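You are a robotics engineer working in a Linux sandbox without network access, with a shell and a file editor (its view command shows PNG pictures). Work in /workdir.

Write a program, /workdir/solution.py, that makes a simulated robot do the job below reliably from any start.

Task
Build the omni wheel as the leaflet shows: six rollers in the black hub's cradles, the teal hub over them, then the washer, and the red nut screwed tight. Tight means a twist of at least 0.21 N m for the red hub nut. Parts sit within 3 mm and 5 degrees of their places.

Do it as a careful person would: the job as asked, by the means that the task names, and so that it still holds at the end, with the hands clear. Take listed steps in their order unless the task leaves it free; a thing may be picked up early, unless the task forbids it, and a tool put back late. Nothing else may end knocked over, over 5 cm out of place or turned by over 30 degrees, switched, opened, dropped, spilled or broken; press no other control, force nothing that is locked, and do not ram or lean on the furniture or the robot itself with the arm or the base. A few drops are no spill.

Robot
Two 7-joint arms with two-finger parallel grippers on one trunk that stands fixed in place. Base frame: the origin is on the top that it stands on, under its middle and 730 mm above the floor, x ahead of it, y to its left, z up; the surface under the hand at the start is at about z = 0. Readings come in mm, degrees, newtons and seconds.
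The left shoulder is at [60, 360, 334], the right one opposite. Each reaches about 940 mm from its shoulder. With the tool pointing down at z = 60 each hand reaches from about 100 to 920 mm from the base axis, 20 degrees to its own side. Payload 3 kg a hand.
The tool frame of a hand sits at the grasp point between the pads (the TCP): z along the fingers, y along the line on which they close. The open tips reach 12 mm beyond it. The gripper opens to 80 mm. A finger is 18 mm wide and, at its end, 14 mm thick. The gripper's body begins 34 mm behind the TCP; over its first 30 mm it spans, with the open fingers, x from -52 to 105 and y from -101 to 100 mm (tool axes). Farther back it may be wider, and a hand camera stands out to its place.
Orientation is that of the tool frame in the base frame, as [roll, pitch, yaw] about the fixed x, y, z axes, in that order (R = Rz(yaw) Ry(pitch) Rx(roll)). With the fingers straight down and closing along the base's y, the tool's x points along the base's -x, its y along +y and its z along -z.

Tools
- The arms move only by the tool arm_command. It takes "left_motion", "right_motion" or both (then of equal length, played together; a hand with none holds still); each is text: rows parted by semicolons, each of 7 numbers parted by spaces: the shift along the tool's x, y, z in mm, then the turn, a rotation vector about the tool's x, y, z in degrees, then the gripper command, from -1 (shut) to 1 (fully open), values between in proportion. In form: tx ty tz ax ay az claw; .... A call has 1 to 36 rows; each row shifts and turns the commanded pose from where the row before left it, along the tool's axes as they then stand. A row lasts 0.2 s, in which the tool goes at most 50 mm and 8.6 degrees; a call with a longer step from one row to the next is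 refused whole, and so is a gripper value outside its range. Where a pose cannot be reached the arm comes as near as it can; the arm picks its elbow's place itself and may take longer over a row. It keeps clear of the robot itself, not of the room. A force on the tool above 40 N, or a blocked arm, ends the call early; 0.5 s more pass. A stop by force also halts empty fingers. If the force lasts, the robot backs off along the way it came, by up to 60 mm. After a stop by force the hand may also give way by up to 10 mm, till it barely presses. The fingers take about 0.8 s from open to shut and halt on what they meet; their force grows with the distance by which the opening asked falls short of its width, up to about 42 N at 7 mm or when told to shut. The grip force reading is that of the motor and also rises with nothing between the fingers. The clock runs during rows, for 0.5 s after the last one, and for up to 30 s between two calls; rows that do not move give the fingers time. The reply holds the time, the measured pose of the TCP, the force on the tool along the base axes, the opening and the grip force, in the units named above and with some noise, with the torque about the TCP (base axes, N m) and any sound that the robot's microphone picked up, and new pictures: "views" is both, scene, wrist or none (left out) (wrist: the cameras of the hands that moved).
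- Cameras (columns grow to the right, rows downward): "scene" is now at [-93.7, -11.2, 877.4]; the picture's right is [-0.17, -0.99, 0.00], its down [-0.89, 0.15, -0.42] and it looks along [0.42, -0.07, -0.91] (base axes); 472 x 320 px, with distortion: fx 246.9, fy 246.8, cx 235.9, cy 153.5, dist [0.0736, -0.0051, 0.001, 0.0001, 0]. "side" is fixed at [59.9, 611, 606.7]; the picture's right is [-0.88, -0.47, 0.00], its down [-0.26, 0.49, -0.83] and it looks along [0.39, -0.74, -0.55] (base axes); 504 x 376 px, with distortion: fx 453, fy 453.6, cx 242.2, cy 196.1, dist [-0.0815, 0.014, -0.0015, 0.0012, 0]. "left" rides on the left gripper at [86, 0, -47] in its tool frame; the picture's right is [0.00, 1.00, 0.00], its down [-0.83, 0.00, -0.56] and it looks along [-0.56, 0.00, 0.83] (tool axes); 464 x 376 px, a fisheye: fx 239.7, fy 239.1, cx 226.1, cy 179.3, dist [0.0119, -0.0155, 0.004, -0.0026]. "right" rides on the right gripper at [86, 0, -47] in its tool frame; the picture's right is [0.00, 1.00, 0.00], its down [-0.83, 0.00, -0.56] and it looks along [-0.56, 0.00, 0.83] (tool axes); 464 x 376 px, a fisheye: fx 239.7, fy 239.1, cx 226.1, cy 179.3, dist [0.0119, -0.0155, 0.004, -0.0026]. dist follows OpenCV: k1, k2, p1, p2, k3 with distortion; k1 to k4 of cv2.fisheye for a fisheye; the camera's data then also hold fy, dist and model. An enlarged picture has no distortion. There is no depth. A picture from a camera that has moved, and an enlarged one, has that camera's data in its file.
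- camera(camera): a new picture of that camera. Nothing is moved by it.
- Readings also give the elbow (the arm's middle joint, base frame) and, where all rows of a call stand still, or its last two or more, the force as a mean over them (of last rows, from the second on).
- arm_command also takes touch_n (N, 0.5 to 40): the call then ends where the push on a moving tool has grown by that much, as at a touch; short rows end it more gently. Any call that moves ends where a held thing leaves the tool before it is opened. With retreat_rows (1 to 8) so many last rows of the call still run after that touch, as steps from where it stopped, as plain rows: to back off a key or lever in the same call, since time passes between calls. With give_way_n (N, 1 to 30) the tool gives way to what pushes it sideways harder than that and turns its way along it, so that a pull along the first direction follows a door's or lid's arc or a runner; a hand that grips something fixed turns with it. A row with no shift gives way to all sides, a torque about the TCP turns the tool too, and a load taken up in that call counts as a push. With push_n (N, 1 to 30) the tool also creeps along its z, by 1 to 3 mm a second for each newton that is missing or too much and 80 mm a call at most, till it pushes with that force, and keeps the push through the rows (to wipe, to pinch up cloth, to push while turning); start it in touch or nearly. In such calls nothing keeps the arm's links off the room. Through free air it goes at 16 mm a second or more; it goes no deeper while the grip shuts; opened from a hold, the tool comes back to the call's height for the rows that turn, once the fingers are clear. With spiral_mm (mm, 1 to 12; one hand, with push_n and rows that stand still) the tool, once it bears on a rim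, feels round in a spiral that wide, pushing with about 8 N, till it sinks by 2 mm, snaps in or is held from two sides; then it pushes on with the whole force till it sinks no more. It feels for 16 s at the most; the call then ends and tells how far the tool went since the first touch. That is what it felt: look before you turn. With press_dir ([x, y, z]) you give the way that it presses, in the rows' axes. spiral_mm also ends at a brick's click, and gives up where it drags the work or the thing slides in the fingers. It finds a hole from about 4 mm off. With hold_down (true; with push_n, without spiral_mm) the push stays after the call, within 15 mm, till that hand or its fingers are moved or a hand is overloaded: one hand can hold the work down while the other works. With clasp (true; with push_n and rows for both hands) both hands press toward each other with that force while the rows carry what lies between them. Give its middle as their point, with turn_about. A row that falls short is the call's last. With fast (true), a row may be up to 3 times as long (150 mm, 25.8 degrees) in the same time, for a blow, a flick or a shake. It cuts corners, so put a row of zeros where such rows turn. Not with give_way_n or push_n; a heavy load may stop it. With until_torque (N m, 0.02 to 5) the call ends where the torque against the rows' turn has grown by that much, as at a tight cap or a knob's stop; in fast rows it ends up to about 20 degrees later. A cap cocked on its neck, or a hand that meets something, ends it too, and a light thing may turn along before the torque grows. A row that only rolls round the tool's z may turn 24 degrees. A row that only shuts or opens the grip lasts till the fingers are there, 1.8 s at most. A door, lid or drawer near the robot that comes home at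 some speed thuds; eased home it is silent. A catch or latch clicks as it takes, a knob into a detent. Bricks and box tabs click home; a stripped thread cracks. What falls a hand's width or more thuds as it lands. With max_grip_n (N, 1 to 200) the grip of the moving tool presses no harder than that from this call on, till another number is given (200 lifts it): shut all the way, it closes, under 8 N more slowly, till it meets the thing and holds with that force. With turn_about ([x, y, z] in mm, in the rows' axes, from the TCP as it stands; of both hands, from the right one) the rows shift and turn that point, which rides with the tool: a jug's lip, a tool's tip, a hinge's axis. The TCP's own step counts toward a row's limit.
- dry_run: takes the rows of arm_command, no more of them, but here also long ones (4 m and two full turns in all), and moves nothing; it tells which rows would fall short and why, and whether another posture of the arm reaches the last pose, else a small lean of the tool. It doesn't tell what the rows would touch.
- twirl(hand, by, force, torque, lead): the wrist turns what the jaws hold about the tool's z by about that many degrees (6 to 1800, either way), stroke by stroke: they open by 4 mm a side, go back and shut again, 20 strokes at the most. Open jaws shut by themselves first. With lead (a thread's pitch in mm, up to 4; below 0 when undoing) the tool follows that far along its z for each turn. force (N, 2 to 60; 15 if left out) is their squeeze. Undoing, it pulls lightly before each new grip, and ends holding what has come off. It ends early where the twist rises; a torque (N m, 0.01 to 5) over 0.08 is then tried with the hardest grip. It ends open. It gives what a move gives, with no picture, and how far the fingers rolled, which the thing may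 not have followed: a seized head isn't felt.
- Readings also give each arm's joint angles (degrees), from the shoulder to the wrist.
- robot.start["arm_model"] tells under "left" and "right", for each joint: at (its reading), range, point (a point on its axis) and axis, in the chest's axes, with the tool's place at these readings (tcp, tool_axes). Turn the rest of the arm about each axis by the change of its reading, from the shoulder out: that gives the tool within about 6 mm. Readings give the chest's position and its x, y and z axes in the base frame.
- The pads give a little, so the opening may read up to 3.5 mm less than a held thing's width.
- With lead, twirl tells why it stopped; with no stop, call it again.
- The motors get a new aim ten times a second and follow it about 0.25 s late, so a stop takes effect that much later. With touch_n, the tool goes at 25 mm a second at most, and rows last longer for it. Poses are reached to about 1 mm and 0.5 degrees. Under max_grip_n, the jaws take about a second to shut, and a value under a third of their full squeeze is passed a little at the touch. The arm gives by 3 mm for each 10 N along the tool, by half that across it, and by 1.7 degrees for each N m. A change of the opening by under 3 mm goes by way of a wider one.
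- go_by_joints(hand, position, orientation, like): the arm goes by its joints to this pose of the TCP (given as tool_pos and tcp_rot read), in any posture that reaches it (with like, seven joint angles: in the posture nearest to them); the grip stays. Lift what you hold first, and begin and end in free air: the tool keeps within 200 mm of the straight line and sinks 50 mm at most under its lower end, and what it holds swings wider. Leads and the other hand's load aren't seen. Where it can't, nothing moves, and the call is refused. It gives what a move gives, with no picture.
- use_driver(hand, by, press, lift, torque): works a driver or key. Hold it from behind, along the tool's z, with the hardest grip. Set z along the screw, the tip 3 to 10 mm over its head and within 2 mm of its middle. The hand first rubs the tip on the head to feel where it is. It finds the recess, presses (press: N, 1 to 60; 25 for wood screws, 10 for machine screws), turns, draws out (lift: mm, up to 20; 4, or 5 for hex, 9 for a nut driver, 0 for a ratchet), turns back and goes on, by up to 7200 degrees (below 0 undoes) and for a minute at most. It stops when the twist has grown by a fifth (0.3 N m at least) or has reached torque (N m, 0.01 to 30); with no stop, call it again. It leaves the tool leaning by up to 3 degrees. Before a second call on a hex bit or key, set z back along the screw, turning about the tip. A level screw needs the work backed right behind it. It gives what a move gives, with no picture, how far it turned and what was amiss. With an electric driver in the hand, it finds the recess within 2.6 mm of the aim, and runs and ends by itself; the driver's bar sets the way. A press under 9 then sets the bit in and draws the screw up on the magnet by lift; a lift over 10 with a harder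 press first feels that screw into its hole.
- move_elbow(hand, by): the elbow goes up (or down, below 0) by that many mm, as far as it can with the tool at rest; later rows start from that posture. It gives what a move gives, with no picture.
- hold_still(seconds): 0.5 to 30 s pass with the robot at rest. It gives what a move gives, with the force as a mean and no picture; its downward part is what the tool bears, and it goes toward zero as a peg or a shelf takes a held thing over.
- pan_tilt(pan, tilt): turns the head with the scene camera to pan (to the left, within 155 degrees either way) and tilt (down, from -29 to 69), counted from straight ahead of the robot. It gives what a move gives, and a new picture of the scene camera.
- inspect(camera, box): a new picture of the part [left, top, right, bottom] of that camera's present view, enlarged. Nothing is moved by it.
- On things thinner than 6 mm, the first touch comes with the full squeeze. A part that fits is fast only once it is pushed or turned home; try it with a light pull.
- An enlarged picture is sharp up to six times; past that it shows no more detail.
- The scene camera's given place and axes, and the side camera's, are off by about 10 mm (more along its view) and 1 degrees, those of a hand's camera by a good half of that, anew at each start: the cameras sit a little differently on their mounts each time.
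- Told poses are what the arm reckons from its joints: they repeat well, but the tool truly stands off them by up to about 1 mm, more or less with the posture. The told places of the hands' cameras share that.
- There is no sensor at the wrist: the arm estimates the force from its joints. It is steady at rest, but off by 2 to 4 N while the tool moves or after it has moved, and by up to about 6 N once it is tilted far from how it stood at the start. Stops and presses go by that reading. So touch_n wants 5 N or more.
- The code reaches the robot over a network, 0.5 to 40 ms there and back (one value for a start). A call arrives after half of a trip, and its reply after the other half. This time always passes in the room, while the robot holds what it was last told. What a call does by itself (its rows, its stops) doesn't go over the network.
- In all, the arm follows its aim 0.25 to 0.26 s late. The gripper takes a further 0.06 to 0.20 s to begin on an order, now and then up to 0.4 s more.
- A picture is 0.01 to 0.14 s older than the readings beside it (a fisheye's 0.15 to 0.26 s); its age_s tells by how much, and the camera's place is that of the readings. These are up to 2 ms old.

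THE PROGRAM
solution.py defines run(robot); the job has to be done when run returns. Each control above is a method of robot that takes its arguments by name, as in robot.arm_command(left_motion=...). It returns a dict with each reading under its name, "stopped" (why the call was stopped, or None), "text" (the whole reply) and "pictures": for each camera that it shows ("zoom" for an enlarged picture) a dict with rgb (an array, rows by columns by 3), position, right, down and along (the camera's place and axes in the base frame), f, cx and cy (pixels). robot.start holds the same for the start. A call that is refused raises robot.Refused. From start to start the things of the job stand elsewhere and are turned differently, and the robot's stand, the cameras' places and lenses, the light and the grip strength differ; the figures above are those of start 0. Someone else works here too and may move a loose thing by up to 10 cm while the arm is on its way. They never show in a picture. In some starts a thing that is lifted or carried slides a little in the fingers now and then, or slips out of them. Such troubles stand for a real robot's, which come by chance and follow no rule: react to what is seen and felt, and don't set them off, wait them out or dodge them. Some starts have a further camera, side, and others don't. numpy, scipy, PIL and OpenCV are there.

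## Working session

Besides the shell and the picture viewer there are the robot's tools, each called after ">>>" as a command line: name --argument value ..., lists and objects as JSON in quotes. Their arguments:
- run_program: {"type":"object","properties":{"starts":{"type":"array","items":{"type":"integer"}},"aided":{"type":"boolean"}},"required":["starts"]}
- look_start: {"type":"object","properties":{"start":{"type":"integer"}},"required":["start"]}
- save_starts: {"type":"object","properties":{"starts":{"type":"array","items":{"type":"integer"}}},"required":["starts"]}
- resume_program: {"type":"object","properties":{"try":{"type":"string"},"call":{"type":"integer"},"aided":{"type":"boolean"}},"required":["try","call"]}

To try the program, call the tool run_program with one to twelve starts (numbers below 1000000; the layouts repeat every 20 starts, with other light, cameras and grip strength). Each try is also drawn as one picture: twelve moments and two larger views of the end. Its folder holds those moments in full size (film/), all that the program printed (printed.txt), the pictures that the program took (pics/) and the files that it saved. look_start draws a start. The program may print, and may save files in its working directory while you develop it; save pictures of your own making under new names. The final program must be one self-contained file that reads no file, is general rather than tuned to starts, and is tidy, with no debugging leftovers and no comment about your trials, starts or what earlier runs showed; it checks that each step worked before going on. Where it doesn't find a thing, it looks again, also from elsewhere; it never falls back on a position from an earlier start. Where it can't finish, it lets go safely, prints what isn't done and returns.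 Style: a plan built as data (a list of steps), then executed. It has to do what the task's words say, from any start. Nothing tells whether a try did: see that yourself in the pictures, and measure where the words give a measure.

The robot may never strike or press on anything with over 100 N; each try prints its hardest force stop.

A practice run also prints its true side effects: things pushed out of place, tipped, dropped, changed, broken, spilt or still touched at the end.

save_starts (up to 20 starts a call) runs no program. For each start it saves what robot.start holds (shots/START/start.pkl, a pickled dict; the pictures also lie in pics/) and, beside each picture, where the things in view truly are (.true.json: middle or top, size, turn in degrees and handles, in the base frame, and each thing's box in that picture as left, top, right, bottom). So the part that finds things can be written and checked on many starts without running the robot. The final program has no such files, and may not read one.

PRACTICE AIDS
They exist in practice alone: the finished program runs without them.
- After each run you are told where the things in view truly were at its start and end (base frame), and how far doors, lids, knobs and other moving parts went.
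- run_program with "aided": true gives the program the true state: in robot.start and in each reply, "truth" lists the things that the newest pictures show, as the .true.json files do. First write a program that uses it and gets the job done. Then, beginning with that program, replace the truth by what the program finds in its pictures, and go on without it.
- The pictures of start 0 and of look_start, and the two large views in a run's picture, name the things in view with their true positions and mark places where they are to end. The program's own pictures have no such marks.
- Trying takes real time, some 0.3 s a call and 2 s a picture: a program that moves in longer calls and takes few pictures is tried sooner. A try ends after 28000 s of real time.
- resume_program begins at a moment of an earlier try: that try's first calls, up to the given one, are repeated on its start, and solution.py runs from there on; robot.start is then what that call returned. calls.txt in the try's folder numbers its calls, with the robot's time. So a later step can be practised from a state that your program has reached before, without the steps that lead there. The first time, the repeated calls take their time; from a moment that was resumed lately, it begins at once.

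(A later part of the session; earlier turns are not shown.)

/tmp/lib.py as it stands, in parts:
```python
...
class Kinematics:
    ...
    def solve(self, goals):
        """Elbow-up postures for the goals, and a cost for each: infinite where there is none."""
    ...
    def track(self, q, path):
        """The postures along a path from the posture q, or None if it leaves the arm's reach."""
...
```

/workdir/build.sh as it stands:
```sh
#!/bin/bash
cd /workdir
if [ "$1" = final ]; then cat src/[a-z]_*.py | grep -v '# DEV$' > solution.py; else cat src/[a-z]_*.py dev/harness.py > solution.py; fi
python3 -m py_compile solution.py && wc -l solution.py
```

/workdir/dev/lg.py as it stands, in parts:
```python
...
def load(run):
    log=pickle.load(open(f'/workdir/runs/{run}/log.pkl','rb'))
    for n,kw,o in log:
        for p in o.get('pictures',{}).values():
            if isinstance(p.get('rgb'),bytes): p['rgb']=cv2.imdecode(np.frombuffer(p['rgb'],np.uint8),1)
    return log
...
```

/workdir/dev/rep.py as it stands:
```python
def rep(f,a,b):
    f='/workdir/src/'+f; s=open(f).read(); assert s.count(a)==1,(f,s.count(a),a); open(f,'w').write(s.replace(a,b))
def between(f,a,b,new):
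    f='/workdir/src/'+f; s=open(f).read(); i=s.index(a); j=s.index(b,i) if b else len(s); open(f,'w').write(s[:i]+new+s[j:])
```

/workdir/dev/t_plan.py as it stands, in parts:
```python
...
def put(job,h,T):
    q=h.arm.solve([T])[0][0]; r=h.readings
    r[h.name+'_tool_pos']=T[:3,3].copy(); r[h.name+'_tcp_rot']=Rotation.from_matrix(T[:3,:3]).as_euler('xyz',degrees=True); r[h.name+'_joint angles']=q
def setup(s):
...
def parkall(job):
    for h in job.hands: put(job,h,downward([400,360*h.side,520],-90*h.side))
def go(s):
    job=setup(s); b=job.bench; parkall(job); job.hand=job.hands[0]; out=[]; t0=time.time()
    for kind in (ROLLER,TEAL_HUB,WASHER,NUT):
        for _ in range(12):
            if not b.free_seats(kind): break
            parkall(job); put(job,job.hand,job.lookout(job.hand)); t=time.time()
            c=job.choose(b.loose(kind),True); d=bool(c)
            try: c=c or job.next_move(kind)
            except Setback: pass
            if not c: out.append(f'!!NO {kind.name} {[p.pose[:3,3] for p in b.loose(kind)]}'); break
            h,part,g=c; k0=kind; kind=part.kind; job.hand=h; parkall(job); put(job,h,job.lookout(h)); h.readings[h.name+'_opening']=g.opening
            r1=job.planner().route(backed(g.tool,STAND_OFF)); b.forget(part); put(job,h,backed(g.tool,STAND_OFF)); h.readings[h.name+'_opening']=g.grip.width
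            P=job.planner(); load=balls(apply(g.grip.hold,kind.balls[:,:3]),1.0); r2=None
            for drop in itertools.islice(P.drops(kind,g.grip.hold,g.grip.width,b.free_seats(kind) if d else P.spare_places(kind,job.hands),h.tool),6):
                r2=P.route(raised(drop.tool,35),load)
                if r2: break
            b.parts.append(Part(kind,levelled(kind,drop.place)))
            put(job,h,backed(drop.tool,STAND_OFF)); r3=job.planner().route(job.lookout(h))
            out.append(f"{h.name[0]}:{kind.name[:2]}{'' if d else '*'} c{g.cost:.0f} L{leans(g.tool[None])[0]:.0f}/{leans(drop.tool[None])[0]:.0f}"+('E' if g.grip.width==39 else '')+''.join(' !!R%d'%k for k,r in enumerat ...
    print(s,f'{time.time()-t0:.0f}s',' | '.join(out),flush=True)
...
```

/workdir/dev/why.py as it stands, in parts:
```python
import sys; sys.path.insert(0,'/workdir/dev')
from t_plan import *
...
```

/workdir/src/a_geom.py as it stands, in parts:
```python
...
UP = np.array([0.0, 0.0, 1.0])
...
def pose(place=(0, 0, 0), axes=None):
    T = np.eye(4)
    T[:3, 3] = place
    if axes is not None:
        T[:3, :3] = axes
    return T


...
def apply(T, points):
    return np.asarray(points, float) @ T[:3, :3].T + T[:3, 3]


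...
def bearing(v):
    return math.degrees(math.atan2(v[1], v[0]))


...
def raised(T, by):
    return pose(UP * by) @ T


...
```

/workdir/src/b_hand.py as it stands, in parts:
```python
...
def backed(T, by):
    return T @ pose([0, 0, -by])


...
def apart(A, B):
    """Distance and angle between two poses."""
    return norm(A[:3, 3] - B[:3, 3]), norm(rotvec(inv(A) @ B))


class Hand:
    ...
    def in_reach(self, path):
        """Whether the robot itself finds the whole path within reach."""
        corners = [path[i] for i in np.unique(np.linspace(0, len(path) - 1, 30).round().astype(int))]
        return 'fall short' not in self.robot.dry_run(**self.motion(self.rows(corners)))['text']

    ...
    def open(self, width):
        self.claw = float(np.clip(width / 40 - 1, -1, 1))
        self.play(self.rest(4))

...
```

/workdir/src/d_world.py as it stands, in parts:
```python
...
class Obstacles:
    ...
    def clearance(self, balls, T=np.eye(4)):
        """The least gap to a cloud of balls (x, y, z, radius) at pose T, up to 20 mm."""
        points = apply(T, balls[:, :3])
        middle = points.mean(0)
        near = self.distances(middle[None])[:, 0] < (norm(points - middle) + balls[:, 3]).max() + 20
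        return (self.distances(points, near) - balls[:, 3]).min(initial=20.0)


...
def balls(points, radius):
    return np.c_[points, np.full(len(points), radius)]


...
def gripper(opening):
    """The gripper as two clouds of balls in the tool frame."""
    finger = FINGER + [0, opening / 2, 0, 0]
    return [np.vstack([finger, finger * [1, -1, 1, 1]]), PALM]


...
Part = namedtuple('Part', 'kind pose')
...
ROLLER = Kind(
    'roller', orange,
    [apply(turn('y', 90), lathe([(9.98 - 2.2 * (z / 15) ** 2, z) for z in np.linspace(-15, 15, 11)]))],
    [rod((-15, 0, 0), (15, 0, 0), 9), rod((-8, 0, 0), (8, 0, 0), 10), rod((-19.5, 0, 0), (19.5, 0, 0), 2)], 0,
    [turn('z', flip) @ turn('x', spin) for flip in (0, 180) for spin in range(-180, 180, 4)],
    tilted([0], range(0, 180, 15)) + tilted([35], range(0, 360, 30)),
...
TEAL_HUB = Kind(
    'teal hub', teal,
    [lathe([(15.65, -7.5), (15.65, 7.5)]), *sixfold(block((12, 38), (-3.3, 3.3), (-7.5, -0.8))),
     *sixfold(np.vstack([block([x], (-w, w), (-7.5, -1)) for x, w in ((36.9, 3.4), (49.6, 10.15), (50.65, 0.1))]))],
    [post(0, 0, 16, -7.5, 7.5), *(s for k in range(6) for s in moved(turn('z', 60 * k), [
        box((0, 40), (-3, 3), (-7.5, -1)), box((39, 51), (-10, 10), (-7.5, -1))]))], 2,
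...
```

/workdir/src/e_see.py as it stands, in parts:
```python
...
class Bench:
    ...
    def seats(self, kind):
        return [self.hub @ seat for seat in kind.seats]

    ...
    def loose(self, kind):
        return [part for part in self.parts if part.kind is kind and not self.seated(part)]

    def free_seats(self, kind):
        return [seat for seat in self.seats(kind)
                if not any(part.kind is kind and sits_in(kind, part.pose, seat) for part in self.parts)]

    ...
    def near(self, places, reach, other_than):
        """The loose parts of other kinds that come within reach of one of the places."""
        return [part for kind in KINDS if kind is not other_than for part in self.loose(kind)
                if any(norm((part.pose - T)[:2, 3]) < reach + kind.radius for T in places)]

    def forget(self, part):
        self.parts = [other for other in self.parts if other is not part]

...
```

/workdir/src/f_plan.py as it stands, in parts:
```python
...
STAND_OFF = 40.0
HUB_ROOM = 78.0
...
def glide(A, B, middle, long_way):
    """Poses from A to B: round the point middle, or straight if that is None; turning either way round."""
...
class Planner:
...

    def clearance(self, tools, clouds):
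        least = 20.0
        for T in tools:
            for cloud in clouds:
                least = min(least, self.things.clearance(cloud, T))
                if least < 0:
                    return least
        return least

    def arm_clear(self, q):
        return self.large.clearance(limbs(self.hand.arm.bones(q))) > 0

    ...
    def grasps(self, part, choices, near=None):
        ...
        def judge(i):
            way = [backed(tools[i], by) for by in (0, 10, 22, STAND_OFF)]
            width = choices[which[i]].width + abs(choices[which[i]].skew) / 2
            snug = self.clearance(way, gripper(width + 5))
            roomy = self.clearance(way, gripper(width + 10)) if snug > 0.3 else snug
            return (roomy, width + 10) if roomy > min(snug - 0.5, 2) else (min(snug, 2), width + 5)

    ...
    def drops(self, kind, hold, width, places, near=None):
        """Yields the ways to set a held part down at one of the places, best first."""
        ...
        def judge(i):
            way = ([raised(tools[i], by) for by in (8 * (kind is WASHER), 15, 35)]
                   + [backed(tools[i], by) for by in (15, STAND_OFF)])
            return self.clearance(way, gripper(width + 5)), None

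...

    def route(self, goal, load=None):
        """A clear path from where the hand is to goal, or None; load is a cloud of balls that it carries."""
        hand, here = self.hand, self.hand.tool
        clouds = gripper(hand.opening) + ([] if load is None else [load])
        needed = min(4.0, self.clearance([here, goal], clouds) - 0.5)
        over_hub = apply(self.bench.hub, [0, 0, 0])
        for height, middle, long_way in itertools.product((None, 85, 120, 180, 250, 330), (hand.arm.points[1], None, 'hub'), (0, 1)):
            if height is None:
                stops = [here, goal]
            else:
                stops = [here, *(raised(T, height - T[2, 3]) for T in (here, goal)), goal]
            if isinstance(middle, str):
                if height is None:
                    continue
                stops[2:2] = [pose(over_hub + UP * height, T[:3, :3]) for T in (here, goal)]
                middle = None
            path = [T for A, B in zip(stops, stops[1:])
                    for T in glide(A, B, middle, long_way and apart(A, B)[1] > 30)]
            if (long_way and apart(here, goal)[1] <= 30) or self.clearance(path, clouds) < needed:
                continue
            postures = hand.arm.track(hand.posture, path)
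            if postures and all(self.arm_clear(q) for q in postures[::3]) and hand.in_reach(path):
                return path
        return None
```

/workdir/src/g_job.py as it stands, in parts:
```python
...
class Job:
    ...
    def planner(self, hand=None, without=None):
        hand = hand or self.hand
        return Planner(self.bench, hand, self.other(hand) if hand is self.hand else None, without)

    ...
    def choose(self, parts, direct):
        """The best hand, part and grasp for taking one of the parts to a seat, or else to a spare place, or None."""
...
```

```bash
cd /workdir && cat > /tmp/e.py <<'E'
import sys; sys.path.insert(0,'/workdir/dev')
from rep import *
between('g_job.py','''        ways = [(covering, False)] if covering''','''        for parts, direct in ways''','''        plain = min(kind.grips, key=lambda grip: grip.cost)
        open_to = [hand for hand in self.hands
                   if next(self.planner(hand).drops(kind, plain.hold, plain.width, bench.free_seats(kind)), None)]
        crowding = [] if open_to else bench.near([bench.hub], HUB_ROOM, kind)
        neighbours = bench.near([part.pose for part in wanted], 45, kind)
        ways = [(covering, False)] if covering else [(wanted, True), (crowding, False), (wanted, False), (neighbours, False)]
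''')
E
python3 /tmp/e.py; ./build.sh
cat > /tmp/w.py <<'E'
import sys; sys.path.insert(0,'/workdir/dev')
from why import *
job=setup(18); b=job.bench; parkall(job); job.hand=job.hands[1]
b.parts=[p for p in b.parts if p.kind is not ROLLER]+[Part(ROLLER,s) for s in b.seats(ROLLER)]
h,part,g=job.choose(b.loose(TEAL_HUB),True); kind=TEAL_HUB
job.hand=h; b.forget(part); put(job,h,backed(g.tool,STAND_OFF)); h.readings[h.name+'_opening']=32
print(h.name,h.tool,h.posture)
P=job.planner(); load=balls(apply(g.grip.hold,kind.balls[:,:3]),1.0)
for drop in itertools.islice(P.drops(kind,g.grip.hold,g.grip.width,b.free_seats(kind),h.tool),6):
    goal=raised(drop.tool,35); print(drop.cost,bearing(goal[:3,0]),h.arm.solve([goal]))
    path=glide(h.tool,goal,None,0)
    print(P.clearance([h.tool,goal],gripper(32)+[load]),P.clearance(path,gripper(32)+[load]),h.arm.track(h.posture,path) is not None, P.arm_clear(h.posture))
    print(P.route(goal,load) is not None)
E
OMP_NUM_THREADS=1 python3 /tmp/w.py
```

```text
1859 solution.py
left [[  -0.56    0.83    0.    244.  ]
 [   0.83    0.56    0.09 -301.58]
 [   0.07    0.05   -1.     64.3 ]
 [   0.      0.      0.      1.  ]] [75.21 46.64 -0.6  88.34 -1.14 49.85 19.56]
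0.651924456713431 150.0 (array([[ 50.93,  11.71,   0.  , 151.13,   0.  ,  17.16,  20.93]]), array([0.48]))
8.432186975409289 2.7127636214007196 True True
False
0.7056001912818606 90.00000000000001 (array([[ 50.93,  11.7 ,   0.  , 151.15,   0.  ,  17.15, -39.07]]), array([0.48]))
8.432186975409287 2.5544634216214064 True True
False
1.0490495423131772 -150.0 (array([[ 50.92,  11.72,  -0.  , 151.12,   0.  ,  17.16,  80.92]]), array([0.47]))
8.432186975409287 2.518651932131164 True True
False
1.1044873319339747 29.99999999999998 (array([[ 50.92,  11.7 ,  -0.  , 151.16,   0.01,  17.15, -99.08]]), array([0.48]))
8.43218697540928 1.9003915693656097 True True
False
1.5034499011103248 -30.000000000000004 (array([[  50.91,   11.7 ,   -0.  ,  151.15,    0.01,   17.15, -159.09]]), array([0.48]))
8.432186975409289 2.5790901908796116 True True
False
```

```bash
cd /workdir && cat >> /tmp/w.py <<'E'
goal=raised(next(P.drops(kind,g.grip.hold,g.grip.width,b.free_seats(kind),h.tool)).tool,35); here=h.tool
for height in (85,120,180):
  for middle in (h.arm.points[1],None):
    stops=[here,*(raised(T,height-T[2,3]) for T in (here,goal)),goal]
    path=[T for A,B in zip(stops,stops[1:]) for T in glide(A,B,middle,0)]
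    tr=h.arm.track(h.posture,path)
    print(height,P.clearance(path,gripper(32)+[load]),tr is not None,tr and [P.arm_clear(q) for q in tr[::3]], h.arm.solve(stops)[1])
E
OMP_NUM_THREADS=1 python3 /tmp/w.py | tail -6
```

```text
85 1.6411034405478304 True [np.True_, np.True_, np.True_, np.True_, np.True_, np.True_, np.True_] [0.03 0.03 0.49 0.48]
85 1.641103440547906 True [np.True_, np.True_, np.True_, np.True_, np.True_, np.True_, np.True_] [0.03 0.03 0.49 0.48]
120 0.8019378568752273 True [np.True_, np.True_, np.True_, np.True_, np.True_, np.True_, np.True_, np.True_] [0.03 0.03 0.52 0.48]
120 0.8019378568753126 True [np.True_, np.True_, np.True_, np.True_, np.True_, np.True_, np.True_, np.True_] [0.03 0.03 0.52 0.48]
180 0.8019378568752273 True [np.True_, np.True_, np.True_, np.True_, np.True_, np.True_, np.True_, np.True_, np.True_, np.True_] [0.03 0.03 0.47 0.48]
180 0.8019378568753126 True [np.True_, np.True_, np.True_, np.True_, np.True_, np.True_, np.True_, np.True_, np.True_, np.True_] [0.03 0.03 0.47 0.48]
```

```bash
cd /workdir && cat > /tmp/e.py <<'E'
import sys; sys.path.insert(0,'/workdir/dev')
from rep import *
between('f_plan.py','    def route(',None,'''    def paths(self, goal):
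        """Yields ways from where the hand is to goal: low ones first, then higher ones, and by way of the hub."""
        here, shoulder = self.hand.tool, self.hand.arm.points[1]
        for height in (None, 85, 120, 180, 250, 330):
            tops = [raised(T, height - T[2, 3]) for T in (here, goal)] if height else []
            ways = [(tops, shoulder), (tops, None)]
            if height:
                over_hub = [pose(self.bench.hub[:3, 3] + UP * height, T[:3, :3]) for T in tops]
                ways.append(([tops[0], *over_hub, tops[1]], None))
            for between, middle in ways:
                stops = [here, *between, goal]
                for long_way in (False, True)[:1 + (apart(here, goal)[1] > 30)]:
                    yield [T for A, B in zip(stops, stops[1:])
                           for T in glide(A, B, middle, long_way and apart(A, B)[1] > 30)]

    def route(self, goal, load=None):
        """A clear path from where the hand is to goal, or None; load is a cloud of balls that it carries."""
        hand = self.hand
        clouds = gripper(hand.opening) + ([] if load is None else [load])
        at_ends = self.clearance([hand.tool, goal], clouds) - 0.5
        for gap in sorted({min(4.0, at_ends), min(0.0, at_ends)}, reverse=True):
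            for path in self.paths(goal):
                if self.clearance(path, clouds, gap) >= gap:
                    postures = hand.arm.track(hand.posture, path)
                    if postures and all(self.arm_clear(q) for q in postures[::3]) and hand.in_reach(path):
                        return path
        return None
''')
between('f_plan.py','    def clearance(self, tools','    def arm_clear','''    def clearance(self, tools, clouds, enough=-np.inf):
        """The least gap to the clouds at any of the tool poses, or the first one found that is under enough."""
        least = 20.0
        for T, cloud in itertools.product(tools, clouds):
            least = min(least, self.things.clearance(cloud, T))
            if least < enough:
                break
        return least

''')
rep('f_plan.py','gripper(width + 5))\n            roomy = self.clearance(way, gripper(width + 10)) if','gripper(width + 5), 0)\n            roomy = self.clearance(way, gripper(width + 10), 0) if')
rep('f_plan.py','return self.clearance(way, gripper(width + 5)), None','return self.clearance(way, gripper(width + 5), 0), None')
E
python3 /tmp/e.py; ./build.sh; echo none > dev/resume.txt; (OMP_NUM_THREADS=1 python3 dev/t_plan.py 13 18 1 3 4 5  > /tmp/a.txt 2>&1 & OMP_NUM_THREADS=1 python3 dev/t_plan.py 16 6 10 11 14 17 > /tmp/b.txt 2>&1; wait); cat /tmp/a.txt /tmp/b.txt
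```

```text
1862 solution.py
13 17s l:ro c0 L0/8 | r:ro c0 L0/8 | r:ro c2 L0/8 | r:ro c1 L0/8 | r:ro c15 L20/21K | l:ro* c9 L16/4E | l:ro c1 L0/8 | l:te c4 L12/20 | l:wa c0 L0/0 | l:nu c0 L0/0
18 27s l:ro c3 L11/13 | l:ro c0 L0/8 | l:ro c3 L11/13 | r:ro c3 L12/8 | r:ro* c5 L0/0E | r:ro c1 L0/8 | r:ro* c11 L0/0E | r:ro c1 L0/8 | l:te c0 L5/0 | l:wa c0 L0/0 | l:nu c4 L8/10
1 4s l:ro c1 L4/8 | l:ro c3 L4/8 | l:ro c4 L8/8 | l:ro c2 L8/8 | l:ro c2 L0/8 | r:ro c1 L0/8 | l:te c1 L5/0 | l:wa c0 L0/0 | l:nu c1 L0/0
3 9s l:ro c1 L0/8 | l:ro c0 L0/8 | l:ro c0 L0/8 | l:ro c1 L0/8 | r:ro c0 L0/8 | r:ro c11 L0/8K | l:te c0 L4/0 | l:wa c0 L0/0 | l:nu c0 L0/0
4 9s l:ro c3 L8/8 | l:ro c0 L0/8 | r:ro c1 L0/8 | r:ro c0 L0/8 | r:ro c0 L0/8 | r:ro c7 L20/21 | l:te c1 L7/0 | l:wa c0 L0/0 | l:nu c0 L0/0
5 8s l:ro c0 L0/8 | l:ro c2 L4/8 | r:ro c2 L8/8 | r:ro c0 L0/8 | r:ro c1 L0/8 | l:ro c4 L17/21 | l:te c0 L4/0 | l:wa c0 L0/0 | l:nu c1 L0/0
16 22s l:ro c1 L0/8 | l:ro c0 L0/8 | r:ro c0 L0/8 | r:ro c2 L0/4 | r:ro c3 L12/8 | l:te* c1 L6/0 | l:ro c13 L0/8K | l:te c0 L0/0 | l:wa c0 L0/0 | l:nu c0 L0/0
6 9s l:ro c1 L4/8 | l:ro c2 L8/8 | l:ro c2 L8/8 | l:ro c1 L0/8 | l:ro c6 L8/4 | r:ro c11 L0/8K | r:te c4 L11/10 | r:wa c1 L0/0 | r:nu c0 L0/0
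10 10s l:ro c1 L0/8 | r:ro c2 L8/8 | r:ro c4 L13/13 | r:ro c2 L8/8 | r:ro c2 L8/8 | r:ro c13 L8/8K | r:te c2 L6/0 | r:wa c3 L10/10 | l:nu c0 L0/0
11 6s l:ro c3 L12/8 | l:ro c0 L0/8 | l:ro c1 L0/8 | l:ro c3 L8/8 | r:ro c0 L0/8 | r:ro c4 L8/8 | r:te c1 L0/0 | r:wa c3 L10/10 | r:nu c3 L10/10
14 28s l:ro c1 L0/8 | l:ro c4 L12/8 | r:ro c3 L12/8 | r:ro c8 L4/8 | r:ro c11 L0/8K | r:ro* c5 L0/0E | r:ro c0 L0/8 | r:te c1 L4/0 | r:wa c1 L0/0 | r:nu c0 L0/0
17 8s l:ro c4 L11/13 | l:ro c1 L0/8 | l:ro c1 L0/8 | r:ro c0 L0/8 | r:ro c0 L0/8 | r:ro c6 L13/13 | r:te c1 L0/0 | r:wa c1 L0/0 | r:nu c0 L0/0
```

```bash
cd /workdir && ./build.sh && cat dev/resume.txt
```

```text
1862 solution.py
none
```

>>> run_program --starts '[1003,1010,1013,1016]' --aided true

```text
start 1003: the program ran to its end; ended at 542 s after 390 calls; force stops 0; side effects: none; picture: runs/036_start1003/film.png
truly, at the start (base frame, mm): orange roller middle [368.0, 87.0, 18.0], turned 123.0 degrees; orange roller middle [403.0, -48.0, 10.0], turned -179.0 degrees; orange roller middle [147.0, 138.0, 10.0], turned 166.0 degrees; orange roller middle [400.0, -146.0, 10.0], turned 32.0 degrees; orange roller middle [282.0, 49.0, 18.0], turned -68.0 degrees; orange roller middle [185.0, 38.0, 18.0], turned 164.0 degrees; teal upper hub middle [214.0, -217.0, 18.0], turned -160.0 degrees; steel hub washer middle [318.0, -315.0, 19.0], turned -90.0 degrees; red hub nut middle [138.0, -111.0, 7.0], turned 104.0 degrees; leaflet middle [561.0, -83.0, 133.0], turned -88.0 degrees; orange club t-shirt middle [536.0, -500.0, 39.0], its own corners (two of the hem, then the upper outer ends) [[617.0, -505.0, 6.0], [541.0, -523.0, 5.0], [520.0, -402.0, 5.0], [597.0, -573.0, 7.0]], the middle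 of its top edge [444.0, -447.0, 6.0], 17% lying open; gray shirt tote middle [545.0, -490.0, 43.0], turned 90.0 degrees; black lower hub middle [278.0, -70.0, 31.0], turned -90.0 degrees; omni wheel kit board middle [270.0, -70.0, 12.0], turned -90.0 degrees
truly, at the end (base frame, mm): orange roller middle [242.0, -91.0, 19.0], turned 120.0 degrees; orange roller middle [277.0, -111.0, 19.0], turned -180.0 degrees; orange roller middle [241.0, -49.0, 19.0], turned 60.0 degrees; orange roller middle [278.0, -28.0, 19.0], turned 0.0 degrees; orange roller middle [314.0, -90.0, 19.0], turned -120.0 degrees; orange roller middle [313.0, -49.0, 19.0], turned 120.0 degrees; teal upper hub middle [278.0, -70.0, 30.0], turned -150.0 degrees; steel hub washer middle [300.0, -193.0, 10.0], turned -81.0 degrees; red hub nut middle [138.0, -111.0, 7.0], turned 104.0 degrees

   [334] find washer [ 315.7 -312.4   17. ] yaw -0.1 tilt 9.3 share 0.50 | err [  15.7 -119.4    7. ] true yaw -81.0 tilt 0 z [8.0, 11.0]
   [335] find washer [280.9 -66.8  37.6] yaw -0.0 tilt 2.5 share 0.60 | err [-19.1 126.2  27.6] true yaw -81.0 tilt 0 z [8.0, 11.0]
   tile [   0. -120.    0.] 0.8 [ 300.93 -193.5     9.5 ]
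   [337] find washer [ 300.5 -193.2    9.5] yaw 0.0 tilt 2.7 share 1.10 | err [ 0.5 -0.2 -0.5] true yaw -81.0 tilt 0 z [8.0, 11.0]
washer on the teal hub: neither hand can get at the washer
   seen washer [ 300.5 -193.2    9.5] yaw 0.0 tilt 2.7 | err [ 0.5 -0.2 -0.5] true yaw -81.0 tilt 0 z [8.0, 11.0]
[340] survey t=473 cpu=38: 9 parts, 7 seated
washer on the teal hub: neither hand can get at the washer
   seen nut [ 137.7 -110.9    6.7] yaw 6.5 tilt 1.4 | err [-0.3  0.1 -0.3] true yaw 104.0 tilt 0 z [0.0, 13.0]
[344] survey t=477 cpu=39: 9 parts, 7 seated
washer on the teal hub: neither hand can get at the washer
[349] survey t=486 cpu=40: 9 parts, 7 seated
washer on the teal hub: neither hand can get at the washer
[352] survey t=489 cpu=40: 9 parts, 7 seated
washer on the teal hub: neither hand can get at the washer
[355] survey t=494 cpu=41: 9 parts, 7 seated
washer on the teal hub: neither hand can get at the washer
[358] survey t=498 cpu=42: 9 parts, 7 seated
washer on the teal hub: neither hand can get at the washer
[363] survey t=506 cpu=43: 9 parts, 7 seated
washer on the teal hub: neither hand can get at the washer
   seen nut [ 138.1 -110.2    6.7] yaw -28.3 tilt 1.2 | err [ 0.1  0.8 -0.3] true yaw 104.0 tilt 0 z [0.0, 13.0]
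[367] survey t=511 cpu=44: 9 parts, 7 seated
washer on the teal hub: neither hand can get at the washer
[370] survey t=515 cpu=45: 9 parts, 7 seated
washer on the teal hub: neither hand can get at the washer
   seen nut [ 137.7 -110.7    6.7] yaw -7.5 tilt 1.2 | err [-0.3  0.3 -0.3] true yaw 104.0 tilt 0 z [0.0, 13.0]
[374] survey t=519 cpu=46: 9 parts, 7 seated
washer on the teal hub: neither hand can get at the washer
[379] survey t=528 cpu=47: 9 parts, 7 seated
washer on the teal hub: neither hand can get at the washer
[382] survey t=531 cpu=48: 9 parts, 7 seated
washer on the teal hub: neither hand can get at the washer
[385] survey t=534 cpu=49: 9 parts, 7 seated
washer on the teal hub: neither hand can get at the washer
[388] survey t=538 cpu=50: 9 parts, 7 seated
washer on the teal hub: neither hand can get at the washer
Not done: washer on the teal hub; red nut on the thread; nut screwed tight

start 1010: the program ran to its end; ended at 645 s after 451 calls; force stops 0; side effects: none; picture: runs/036_start1010/film.png
truly, at the start (base frame, mm): orange roller middle [367.0, 289.0, 10.0], turned -118.0 degrees; orange roller middle [443.0, 192.0, 10.0], turned 50.0 degrees; orange roller middle [445.0, -43.0, 10.0], turned -67.0 degrees; orange roller middle [257.0, 293.0, 10.0], turned -135.0 degrees; orange roller middle [240.0, 52.0, 18.0], turned 129.0 degrees; orange roller middle [196.0, 142.0, 10.0], turned -67.0 degrees; teal upper hub middle [311.0, -146.0, 20.0], turned 71.0 degrees; steel hub washer middle [368.0, -265.0, 19.0], turned -90.0 degrees; red hub nut middle [257.0, -245.0, 15.0], turned 103.0 degrees; leaflet middle [612.0, 46.0, 133.0], turned -92.0 degrees; orange club t-shirt middle [586.0, -450.0, 39.0], its own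 corners (two of the hem, then the upper outer ends) [[667.0, -454.0, 6.0], [591.0, -472.0, 5.0], [570.0, -351.0, 5.0], [647.0, -523.0, 7.0]], the middle of its top edge [494.0, -397.0, 6.0], 17% lying open; gray shirt tote middle [595.0, -440.0, 43.0], turned 90.0 degrees; black lower hub middle [328.0, -20.0, 31.0], turned -90.0 degrees; omni wheel kit board middle [320.0, -20.0, 12.0], turned -90.0 degrees
truly, at the end (base frame, mm): orange roller middle [327.0, 23.0, 19.0], turned 180.0 degrees; orange roller middle [364.0, -40.0, 19.0], turned 60.0 degrees; orange roller middle [327.0, -61.0, 19.0], turned 0.0 degrees; orange roller middle [291.0, 2.0, 19.0], turned -120.0 degrees; orange roller middle [291.0, -40.0, 19.0], turned 120.0 degrees; orange roller middle [364.0, 2.0, 19.0], turned -60.0 degrees; teal upper hub middle [328.0, -19.0, 30.0], turned 90.0 degrees; steel hub washer middle [327.0, -19.0, 39.0], turned -75.0 degrees; red hub nut middle [327.0, -19.0, 48.0], turned 45.0 degrees
.07 -0.39  8.94] axis [  9.7   2.2 -56.4]
   [328] arm_command stopped: stopped in row 14 (right hand): touch
   lowered [ 0.18 -0.11  3.67] [0.7, -1.8, 1.3] lean [10.02]
   [331] seated washer [327.1 -20.1  39.5] yaw -0.0 tilt 1.7 share 1.02 | err [ 0.1 -0.1  0.5] true yaw -75.0 tilt 0 z [37.0, 40.0]
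[336] survey t=463 cpu=35: 9 parts, 8 seated
plan left nut [ 255.87 -243.78   14.66] cost 0.1 lean [1.32] grip 0.0 38.0
   [344] close nut [ 256.9 -243.9   15.2] yaw 4.2 tilt 0.5 share 0.89 | err [-0.1  1.1  0.2] true yaw 103.0 tilt 0 z [8.0, 21.0]
   gripped 27.0 16.9
   [352] held nut [ 255.9 -242.9   55. ] yaw 3.2 tilt 0.4 share 0.92 | err [-1.1  1.1  1. ] true yaw 104.0 tilt 0 z [48.0, 61.0] in hand [0.9  1.46 9.63] axis [ -0.5   0.7 -57.3]
   [356] held nut [326.6 -19.8  84. ] yaw 5.9 tilt 0.3 share 0.82 | err [-0.4  1.2  1. ] true yaw 101.0 tilt 1 z [77.0, 90.0] in hand [1.22 1.63 9.42] axis [ -0.6   0.8 -57.3]
   [362] arm_command stopped: stopped in row 12 (left hand): touch
   lowered [-0.56  0.03  0.62] [2.1, -1.0, 0.4] lean [0.96]
   [365] seated nut [327.2 -19.1  55.2] yaw -1.8 tilt 0.5 share 0.94 | err [-0.8  0.9  1.2] true yaw 95.0 tilt 0 z [47.0, 60.0]
   [370] nut nut [327.7 -19.4  54.2] yaw -1.5 tilt 0.4 share 0.98 | err [-0.3  0.6  0.2] true yaw 95.0 tilt 0 z [47.0, 60.0]
    take 64.1 j7 99.5 op 26.6 22.3 F [2.6, 0.5, 1.8] nut 95.0 [327.0, -19.0, 54.0] hub -90.0 0
    take 62.7 j7 70.0 op 27.0 21.8 F [2.3, -0.9, -0.1] nut 155.0 [327.0, -19.0, 53.0] hub -90.0 0
    take 60.5 j7 68.9 op 27.4 21.9 F [3.0, -1.2, 0.0] nut -144.0 [328.0, -19.0, 52.0] hub -90.0 0
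    take 61.0 j7 67.6 op 26.6 22.0 F [2.2, -1.5, 2.6] nut -84.0 [327.0, -19.0, 51.0] hub -90.0 1
    take 59.4 j7 66.7 op 27.0 21.4 F [-0.3, -1.3, -1.7] nut -25.0 [327.0, -19.0, 50.0] hub -90.0 0
    take 57.9 j7 67.1 op 27.4 22.1 F [2.7, -4.0, 1.2] nut 36.0 [327.0, -19.0, 49.0] hub -90.0 0
    take 57.9 j7 79.3 op 27.0 22.3 F [2.4, -0.1, 0.3] nut -128.0 [327.0, -19.0, 48.0] hub -90.0 0
    felt True 57.8 j7 48.3 op 27.0 20.9 F [1.4, -1.0, 1.3] nut -165.0 [327.0, -19.0, 48.0] hub -90.0 0
    take 56.5 j7 97.8 op 27.4 21.9 F [-1.0, -2.0, 0.0] nut -165.0 [328.0, -19.0, 48.0] hub -90.0 0
    take 57.0 j7 93.7 op 27.0 22.2 F [2.3, -0.6, -1.2] nut 120.0 [327.0, -19.0, 48.0] hub -90.0 0
   [444] nut nut [327.9 -18.4  47.4] yaw -0.9 tilt 1.0 share 0.79 | err [ 0.9  0.6 -0.6] true yaw 45.0 tilt 0 z [41.0, 54.0]
[449] survey t=641 cpu=37: 9 parts, 9 seated
The wheel is built and its nut is tight.

start 1013: the program ran to its end; ended at 858 s after 629 calls; force stops 0; side effects: none; picture: runs/036_start1013/film.png
truly, at the start (base frame, mm): orange roller middle [168.0, -155.0, 18.0], turned 0.0 degrees; orange roller middle [360.0, -167.0, 10.0], turned 96.0 degrees; orange roller middle [132.0, 126.0, 18.0], turned -114.0 degrees; orange roller middle [197.0, 181.0, 18.0], turned -51.0 degrees; orange roller middle [297.0, 184.0, 18.0], turned -164.0 degrees; orange roller middle [142.0, 31.0, 18.0], turned 99.0 degrees; teal upper hub middle [107.0, -58.0, 14.0], turned 1.0 degrees; steel hub washer middle [268.0, -315.0, 19.0], turned -90.0 degrees; red hub nut middle [104.0, -174.0, 7.0], turned -126.0 degrees; leaflet middle [465.0, -86.0, 133.0], turned -90.0 degrees; orange club t-shirt middle [486.0, -500.0, 39.0], its own corners (two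 of the hem, then the upper outer ends) [[567.0, -505.0, 6.0], [491.0, -523.0, 5.0], [470.0, -402.0, 5.0], [547.0, -573.0, 7.0]], the middle of its top edge [394.0, -447.0, 6.0], 17% lying open; gray shirt tote middle [495.0, -490.0, 43.0], turned 90.0 degrees; black lower hub middle [228.0, -70.0, 31.0], turned -90.0 degrees; omni wheel kit board middle [220.0, -70.0, 12.0], turned -90.0 degrees
truly, at the end (base frame, mm): orange roller middle [227.0, -112.0, 19.0], turned -1.0 degrees; orange roller middle [191.0, -90.0, 19.0], turned -61.0 degrees; orange roller middle [228.0, -28.0, 19.0], turned 178.0 degrees; orange roller middle [264.0, -92.0, 19.0], turned -121.0 degrees; orange roller middle [264.0, -50.0, 19.0], turned 120.0 degrees; orange roller middle [192.0, -49.0, 19.0], turned 59.0 degrees; teal upper hub middle [228.0, -70.0, 29.0], turned -31.0 degrees; steel hub washer middle [228.0, -70.0, 38.0], turned -88.0 degrees; red hub nut middle [228.0, -70.0, 46.0], turned 124.0 degrees
9] yaw 3.7 tilt 2.5 | err [-1.  -0.3 -0.1] true yaw -126.0 tilt 0 z [0.0, 13.0]
[498] survey t=647 cpu=68: 9 parts, 8 seated
plan left nut [ 103.01 -174.27    6.86] cost 7.1 lean [21.46] grip 3.3 33.0
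   [502] close nut [ 102.4 -173.     7.4] yaw -136.6 tilt 3.7 share 0.74 | err [-1.6  1.   0.4] true yaw -126.0 tilt 0 z [0.0, 13.0]
   gripped 27.0 16.0
   [512] held nut [ 113.  -169.6   45.5] yaw -137.1 tilt 1.9 share 0.95 | err [-1.   0.4  0.5] true yaw -126.0 tilt 1 z [38.0, 52.0] in hand [-4.96  0.77 11.49] axis [ 17.2  -1.7 -54.6]
   [516] held nut [226.2 -70.2  83.3] yaw 132.6 tilt 0.4 share 0.92 | err [-0.8  0.8  0.3] true yaw 146.0 tilt 1 z [76.0, 89.0] in hand [-5.27 -0.49 11.07] axis [ 16.7  -1.8 -54.8]
   [522] arm_command stopped: stopped in row 13 (left hand): touch
   lowered [ 0.16 -0.59  0.46] [1.1, -0.1, -0.5] lean [17.]
   [525] seated nut [227.5 -69.7  55.2] yaw -0.5 tilt 3.2 share 0.66 | err [-0.5  0.3  1.2] true yaw 147.0 tilt 0 z [47.0, 60.0]
   [530] nut nut [227.1 -69.5  54.7] yaw -1.2 tilt 0.2 share 0.86 | err [-0.9  0.5  0.7] true yaw 147.0 tilt 0 z [47.0, 60.0]
    take 63.1 j7 95.9 op 27.0 23.1 F [1.1, -2.0, -2.2] nut 147.0 [228.0, -70.0, 54.0] hub -90.0 0
    take 62.1 j7 71.1 op 27.0 23.6 F [1.0, -1.5, -1.3] nut -152.0 [228.0, -70.0, 53.0] hub -90.0 0
    take 60.3 j7 68.7 op 26.6 23.6 F [-0.4, -0.3, -1.5] nut -90.0 [228.0, -70.0, 52.0] hub -90.0 0
    take 60.0 j7 68.6 op 27.4 22.6 F [0.5, -1.2, -1.1] nut -30.0 [228.0, -70.0, 51.0] hub -90.0 0
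    take 58.1 j7 68.1 op 27.0 23.2 F [0.0, -0.6, -1.4] nut 31.0 [228.0, -70.0, 50.0] hub -90.0 0
    take 58.7 j7 67.6 op 27.0 23.7 F [0.5, -0.9, -1.6] nut 90.0 [228.0, -70.0, 49.0] hub -90.0 0
    take 57.0 j7 69.3 op 27.4 24.2 F [0.5, -2.0, -2.6] nut 152.0 [228.0, -70.0, 48.0] hub -90.0 0
    take 55.8 j7 68.3 op 27.0 22.3 F [0.0, -2.4, -0.2] nut -148.0 [228.0, -70.0, 47.0] hub -90.0 0
    take 55.9 j7 89.8 op 27.0 30.0 F [-0.4, -2.3, -2.6] nut 134.0 [228.0, -70.0, 46.0] hub -90.0 0
    felt True 55.9 j7 86.1 op 27.0 29.8 F [-0.7, -2.2, -1.6] nut 135.0 [228.0, -70.0, 46.0] hub -89.0 0
    take 55.5 j7 102.7 op 27.0 30.0 F [-2.3, -1.8, -0.9] nut 134.0 [228.0, -70.0, 47.0] hub -90.0 0
    take 56.2 j7 95.0 op 27.0 29.6 F [2.1, -2.1, 0.7] nut 124.0 [228.0, -70.0, 46.0] hub -91.0 0
   [622] nut nut [226.9 -69.5  46.9] yaw 0.3 tilt 1.5 share 0.76 | err [-1.1  0.5  0.9] true yaw 124.0 tilt 0 z [40.0, 53.0]
[627] survey t=853 cpu=71: 9 parts, 9 seated
The wheel is built and its nut is tight.

start 1016: the program ran to its end; ended at 825 s after 560 calls; force stops 0; side effects: none; picture: runs/036_start1016/film.png
truly, at the start (base frame, mm): orange roller middle [244.0, 233.0, 10.0], turned 177.0 degrees; orange roller middle [340.0, 88.0, 18.0], turned -22.0 degrees; orange roller middle [337.0, 167.0, 18.0], turned -159.0 degrees; orange roller middle [222.0, 173.0, 18.0], turned 6.0 degrees; orange roller middle [445.0, 194.0, 10.0], turned 38.0 degrees; orange roller middle [235.0, -42.0, 18.0], turned 120.0 degrees; teal upper hub middle [336.0, -190.0, 20.0], turned -107.0 degrees; steel hub washer middle [368.0, -315.0, 19.0], turned -90.0 degrees; red hub nut middle [231.0, -135.0, 15.0], turned 161.0 degrees; leaflet middle [601.0, -62.0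, 133.0], turned -95.0 degrees; black lower hub middle [328.0, -70.0, 31.0], turned -90.0 degrees; omni wheel kit board middle [320.0, -70.0, 12.0], turned -90.0 degrees; orange club t-shirt middle [586.0, -500.0, 39.0], its own corners (two of the hem, then the upper outer ends) [[667.0, -504.0, 6.0], [591.0, -522.0, 5.0], [570.0, -401.0, 5.0], [647.0, -573.0, 7.0]], the middle of its top edge [494.0, -447.0, 6.0], 17% lying open; gray shirt tote middle [595.0, -490.0, 43.0], turned 90.0 degrees
truly, at the end (base frame, mm): orange roller middle [365.0, -49.0, 19.0], turned 119.0 degrees; orange roller middle [328.0, -112.0, 19.0], turned -1.0 degrees; orange roller middle [365.0, -91.0, 19.0], turned 59.0 degrees; orange roller middle [328.0, -28.0, 19.0], turned -1.0 degrees; orange roller middle [292.0, -48.0, 19.0], turned 59.0 degrees; orange roller middle [292.0, -90.0, 19.0], turned 119.0 degrees; teal upper hub middle [328.0, -70.0, 29.0], turned -150.0 degrees; steel hub washer middle [329.0, -70.0, 38.0], turned -62.0 degrees; red hub nut middle [328.0, -70.0, 46.0], turned 105.0 degrees
[-1.  -0.   1.6] true yaw 174.0 tilt 5 z [71.0, 87.0] in hand [ 0.74 -0.21  9.95] axis [ 11.    0.8 -56.2]
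   [443] arm_command stopped: stopped in row 11 (right hand): touch
   lowered [-0.28 -0.28  4.72] [1.6, 1.4, 1.2] lean [11.11]
   [445] held nut [328.  -69.3  79. ] yaw 14.4 tilt 1.0 share 0.95 | err [-1.  -0.3  1. ] true yaw 176.0 tilt 1 z [71.0, 85.0] in hand [ 0.6   0.03 10.06] axis [ 10.1   0.7 -56.4]
   [451] arm_command stopped: stopped in row 10 (right hand): touch
   lowered [-0.16  0.05  4.35] [1.5, 0.5, 1.1] lean [10.17]
   [453] held nut [327.8 -68.4  80.2] yaw 14.5 tilt 3.3 share 0.98 | err [-1.2 -0.4  1.2] true yaw 178.0 tilt 3 z [72.0, 87.0] in hand [ 0.52 -0.04 10.1 ] axis [  7.1   0.7 -56.9]
   [456] arm_command stopped: stopped in row 12 (right hand): touch
   lowered [-0.33  0.17  0.19] [0.7, 1.7, 2.4] lean [7.14]
   [459] seated nut [327.1 -70.4  55.2] yaw -4.6 tilt 1.0 share 0.82 | err [-0.9 -0.4  1.2] true yaw 179.0 tilt 0 z [47.0, 60.0]
   [470] nut nut [329.2 -69.8  54.5] yaw 1.5 tilt 0.6 share 0.91 | err [1.2 0.2 0.5] true yaw 179.0 tilt 0 z [47.0, 60.0]
    take 62.6 j7 99.4 op 27.0 20.4 F [-0.1, -1.8, -1.1] nut 178.0 [328.0, -70.0, 54.0] hub -90.0 0
    take 62.3 j7 71.6 op 27.0 21.7 F [-0.1, -2.1, -0.3] nut -122.0 [328.0, -70.0, 53.0] hub -90.0 0
    take 61.1 j7 70.1 op 27.4 20.3 F [-0.9, -0.8, 0.8] nut -60.0 [328.0, -70.0, 52.0] hub -90.0 0
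    take 60.2 j7 70.1 op 27.0 22.0 F [-0.6, -2.5, -0.1] nut 0.0 [328.0, -70.0, 51.0] hub -90.0 0
    take 59.3 j7 68.8 op 27.0 22.6 F [-1.6, -2.0, -0.3] nut 60.0 [328.0, -70.0, 50.0] hub -90.0 0
    take 57.8 j7 68.1 op 27.4 20.0 F [-0.2, -1.8, -0.3] nut 120.0 [328.0, -70.0, 49.0] hub -90.0 0
    take 56.5 j7 68.5 op 26.6 22.1 F [-1.2, -1.9, -0.2] nut -180.0 [329.0, -70.0, 48.0] hub -90.0 0
    take 56.0 j7 69.3 op 27.0 19.6 F [-0.3, -1.1, -0.8] nut -120.0 [329.0, -70.0, 47.0] hub -90.0 0
    take 55.4 j7 87.2 op 27.4 28.0 F [-1.5, -2.3, -0.6] nut 139.0 [328.0, -70.0, 46.0] hub -90.0 0
    felt True 55.3 j7 67.9 op 26.6 26.7 F [-1.0, -1.8, 0.1] nut 131.0 [328.0, -70.0, 46.0] hub -89.0 0
    take 55.4 j7 99.1 op 27.0 26.6 F [-1.1, -2.1, -1.1] nut 131.0 [328.0, -70.0, 46.0] hub -89.0 0
    take 55.2 j7 94.3 op 27.4 28.2 F [-4.0, -1.6, -1.1] nut 108.0 [328.0, -70.0, 46.0] hub -91.0 0
   [553] nut nut [329.6 -69.2  47.1] yaw 2.2 tilt 1.5 share 0.83 | err [1.6 0.8 1.1] true yaw 105.0 tilt 0 z [40.0, 53.0]
[558] survey t=820 cpu=50: 9 parts, 9 seated
The wheel is built and its nut is tight.
```

```bash
cd /workdir && grep -v "seen\|survey\|close \|gripped\|held \|touch$\|take " runs/036_start1003/printed.txt | head -48 | cut -c1-170; cat > /tmp/n.py <<'E'
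import sys,pickle; 
log=pickle.load(open(f'/workdir/runs/{sys.argv[1]}/log.pkl','rb'))
for i,(n,kw,o) in enumerate(log):
    if 'until_torque' in kw or (i>int(sys.argv[2]) and n=='arm_command' and ' -1.000;' in str(kw.get('left_motion',kw.get('right_motion'))) and 'max_grip_n' not in kw):
        h='left' if 'left_motion' in kw else 'right'
        print(i,kw.get('until_torque'),o['stopped'] and o['stopped'][:150],o[h+'_wrist_torque'],o[h+'_ft_force'],o[h+'_joint angles'])
E
python3 /tmp/n.py 036_start1010 372
```

```text
left mount [ 0.65 -2.67 -0.3 ] [ 0.12 -0.51 -0.3 ] hub [279.19 -69.68   8.  ] 0.52 yaw -0.02714746142808349
plan left roller [369.34  86.56  17.85] cost 0.8 lean [4.38] grip 0.0 30.0
   lowered [ 0.42 -0.07 -0.29] [0.5, 2.9, 2.5] lean [6.87]
   [65] seated roller [243.5 -90.3  18.9] yaw -60.2 tilt 0.4 share 0.88 | err [ 1.5  0.7 -0.1] true yaw 120.0 tilt 0 z [9.0, 29.0]
plan left roller [185.77  38.03  18.1 ] cost 2.2 lean [3.64] grip 0.0 30.0
plan left roller [404.17 -48.15  10.05] cost 0.4 lean [3.73] grip 0.0 30.0
   lowered [-0.53  0.45 -0.1 ] [0.7, 2.2, 3.5] lean [10.03]
   [116] seated roller [ 278.5 -110.9   18.7] yaw 0.1 tilt 0.2 share 0.86 | err [ 0.5  0.1 -0.3] true yaw -180.0 tilt 0 z [9.0, 29.0]
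plan left roller [ 401.13 -146.33   10.01] cost 0.4 lean [2.6] grip 0.0 30.0
   lowered [ 0.47 -0.72  6.73] [-0.5, 0.3, 1.2] lean [8.91]
   lowered [0.48 0.6  0.18] [-1.4, 1.5, 2.9] lean [11.1]
   [147] seated roller [279.5 -27.6  18.9] yaw 179.8 tilt -0.2 share 0.81 | err [ 1.5  0.4 -0.1] true yaw 0.0 tilt 60 z [6.0, 32.0]
plan left roller [183.88  36.9   18.14] cost 2.1 lean [3.13] grip 0.0 30.0
   lowered [ 0.65 -0.13 -1.15] [0.5, 1.4, 1.6] lean [8.5]
   [178] seated roller [315.2 -48.6  18.8] yaw 120.3 tilt -0.5 share 0.87 | err [ 1.2  0.4 -0.2] true yaw 120.0 tilt 0 z [9.0, 29.0]
plan right roller [148.84 137.94  10.05] cost 0.5 lean [4.25] grip 0.0 30.0
right mount [0.36 3.21 9.87] [ 0.49  0.17 -0.24] hub [277.76 -70.32   8.  ] 0.89 yaw -0.02664312006521114
   lowered [-0.09  0.05 -0.08] [-2.3, -1.1, 1.0] lean [5.81]
   [235] seated roller [240.9 -50.2  19. ] yaw -120.1 tilt -0.4 share 0.86 | err [-0.1 -0.2  0. ] true yaw 60.0 tilt 0 z [9.0, 29.0]
plan right roller [283.04  49.31  18.22] cost 11.8 lean [5.86] grip 11.0 45.0
   lowered [-0.1  -0.1   4.49] [-1.5, 1.3, 2.2] lean [10.53]
   lowered [0.08 0.17 1.26] [-2.0, -1.2, 3.2] lean [25.53]
   [270] seated roller [313.3 -90.5  19.2] yaw 59.6 tilt 0.6 share 0.95 | err [-0.7 -0.5  0.2] true yaw -120.0 tilt 0 z [9.0, 29.0]
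plan left teal hub [ 214.4  -216.95   18.63] cost 0.4 lean [3.69] grip 0.0 42.0
   lowered [ 0.09 -0.02 -0.1 ] [0.6, 2.0, 1.7] lean [0.06]
   [305] seated teal hub [278.6 -69.1  29.7] yaw -0.2 tilt 0.0 share 0.76 | err [ 0.6  0.9 -0.3] true yaw -150.0 tilt 0 z [22.0, 37.0]
   [311] find washer [ 318.8 -314.6   19.1] yaw -0.0 tilt 1.3 share 1.07 | err [ 0.8 -0.6  0.1] true yaw -90.0 tilt 0 z [17.0, 20.0]
plan left washer [ 318.78 -314.57   19.11] cost 0.1 lean [1.3] grip 0.0 38.0
   [334] find washer [ 315.7 -312.4   17. ] yaw -0.1 tilt 9.3 share 0.50 | err [  15.7 -119.4    7. ] true yaw -81.0 tilt 0 z [8.0, 11.0]
   [335] find washer [280.9 -66.8  37.6] yaw -0.0 tilt 2.5 share 0.60 | err [-19.1 126.2  27.6] true yaw -81.0 tilt 0 z [8.0, 11.0]
   tile [   0. -120.    0.] 0.8 [ 300.93 -193.5     9.5 ]
   [337] find washer [ 300.5 -193.2    9.5] yaw 0.0 tilt 2.7 share 1.10 | err [ 0.5 -0.2 -0.5] true yaw -81.0 tilt 0 z [8.0, 11.0]
washer on the teal hub: neither hand can get at the washer
washer on the teal hub: neither hand can get at the washer
washer on the teal hub: neither hand can get at the washer
washer on the teal hub: neither hand can get at the washer
washer on the teal hub: neither hand can get at the washer
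washer on the teal hub: neither hand can get at the washer
washer on the teal hub: neither hand can get at the washer
washer on the teal hub: neither hand can get at the washer
washer on the teal hub: neither hand can get at the washer
washer on the teal hub: neither hand can get at the washer
washer on the teal hub: neither hand can get at the washer
washer on the teal hub: neither hand can get at the washer
washer on the teal hub: neither hand can get at the washer
washer on the teal hub: neither hand can get at the washer
washer on the teal hub: neither hand can get at the washer
Not done: washer on the teal hub; red nut on the thread; nut screwed tight
379 0.18 None [-0.04, 0.07, -0.05] [-0.1, 1.7, 2.8] [-4.1, 32.1, 51.5, 139.2, -54.1, 31.0, -160.9]
387 0.18 None [0.03, 0.16, -0.17] [4.6, -3.4, 2.4] [-8.2, 35.8, 55.3, 138.5, -59.1, 34.2, -192.1]
395 0.18 None [-0.16, 0.04, -0.07] [0.2, 0.9, -1.1] [-8.0, 36.2, 55.0, 138.4, -59.9, 34.2, -194.0]
403 0.18 None [-0.09, 0.12, 0.04] [2.5, -3.2, 2.2] [-8.2, 36.4, 55.2, 138.4, -60.1, 34.1, -195.2]
411 0.18 None [-0.16, 0.36, -0.06] [2.8, 0.7, 0.4] [-8.7, 37.2, 55.7, 138.2, -61.5, 34.7, -194.1]
419 0.18 stopped in row 8 (left hand): the torque grew by the amount asked; the commanded pose is now the measured one [0.23, 0.05, 0.07] [1.6, -0.9, 0.8] [12.8, 25.1, 35.9, 140.8, -39.0, 23.3, -74.0]
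427 0.21 stopped in row 10 (left hand): the torque grew by the amount asked; the commanded pose is now the measured one [-0.15, 0.28, 0.17] [1.4, -1.0, 1.3] [42.9, 19.5, 10.0, 143.0, -10.0, 18.1, 48.3]
435 None None [0.08, 0.03, -0.03] [-0.5, -1.0, 0.0] [39.6, 20.0, 12.8, 142.8, -14.3, 18.5, 33.4]
441 None None [0.12, 0.12, 0.02] [1.6, -3.7, 0.1] [38.3, 20.0, 13.9, 143.0, -14.4, 17.9, 29.6]
```

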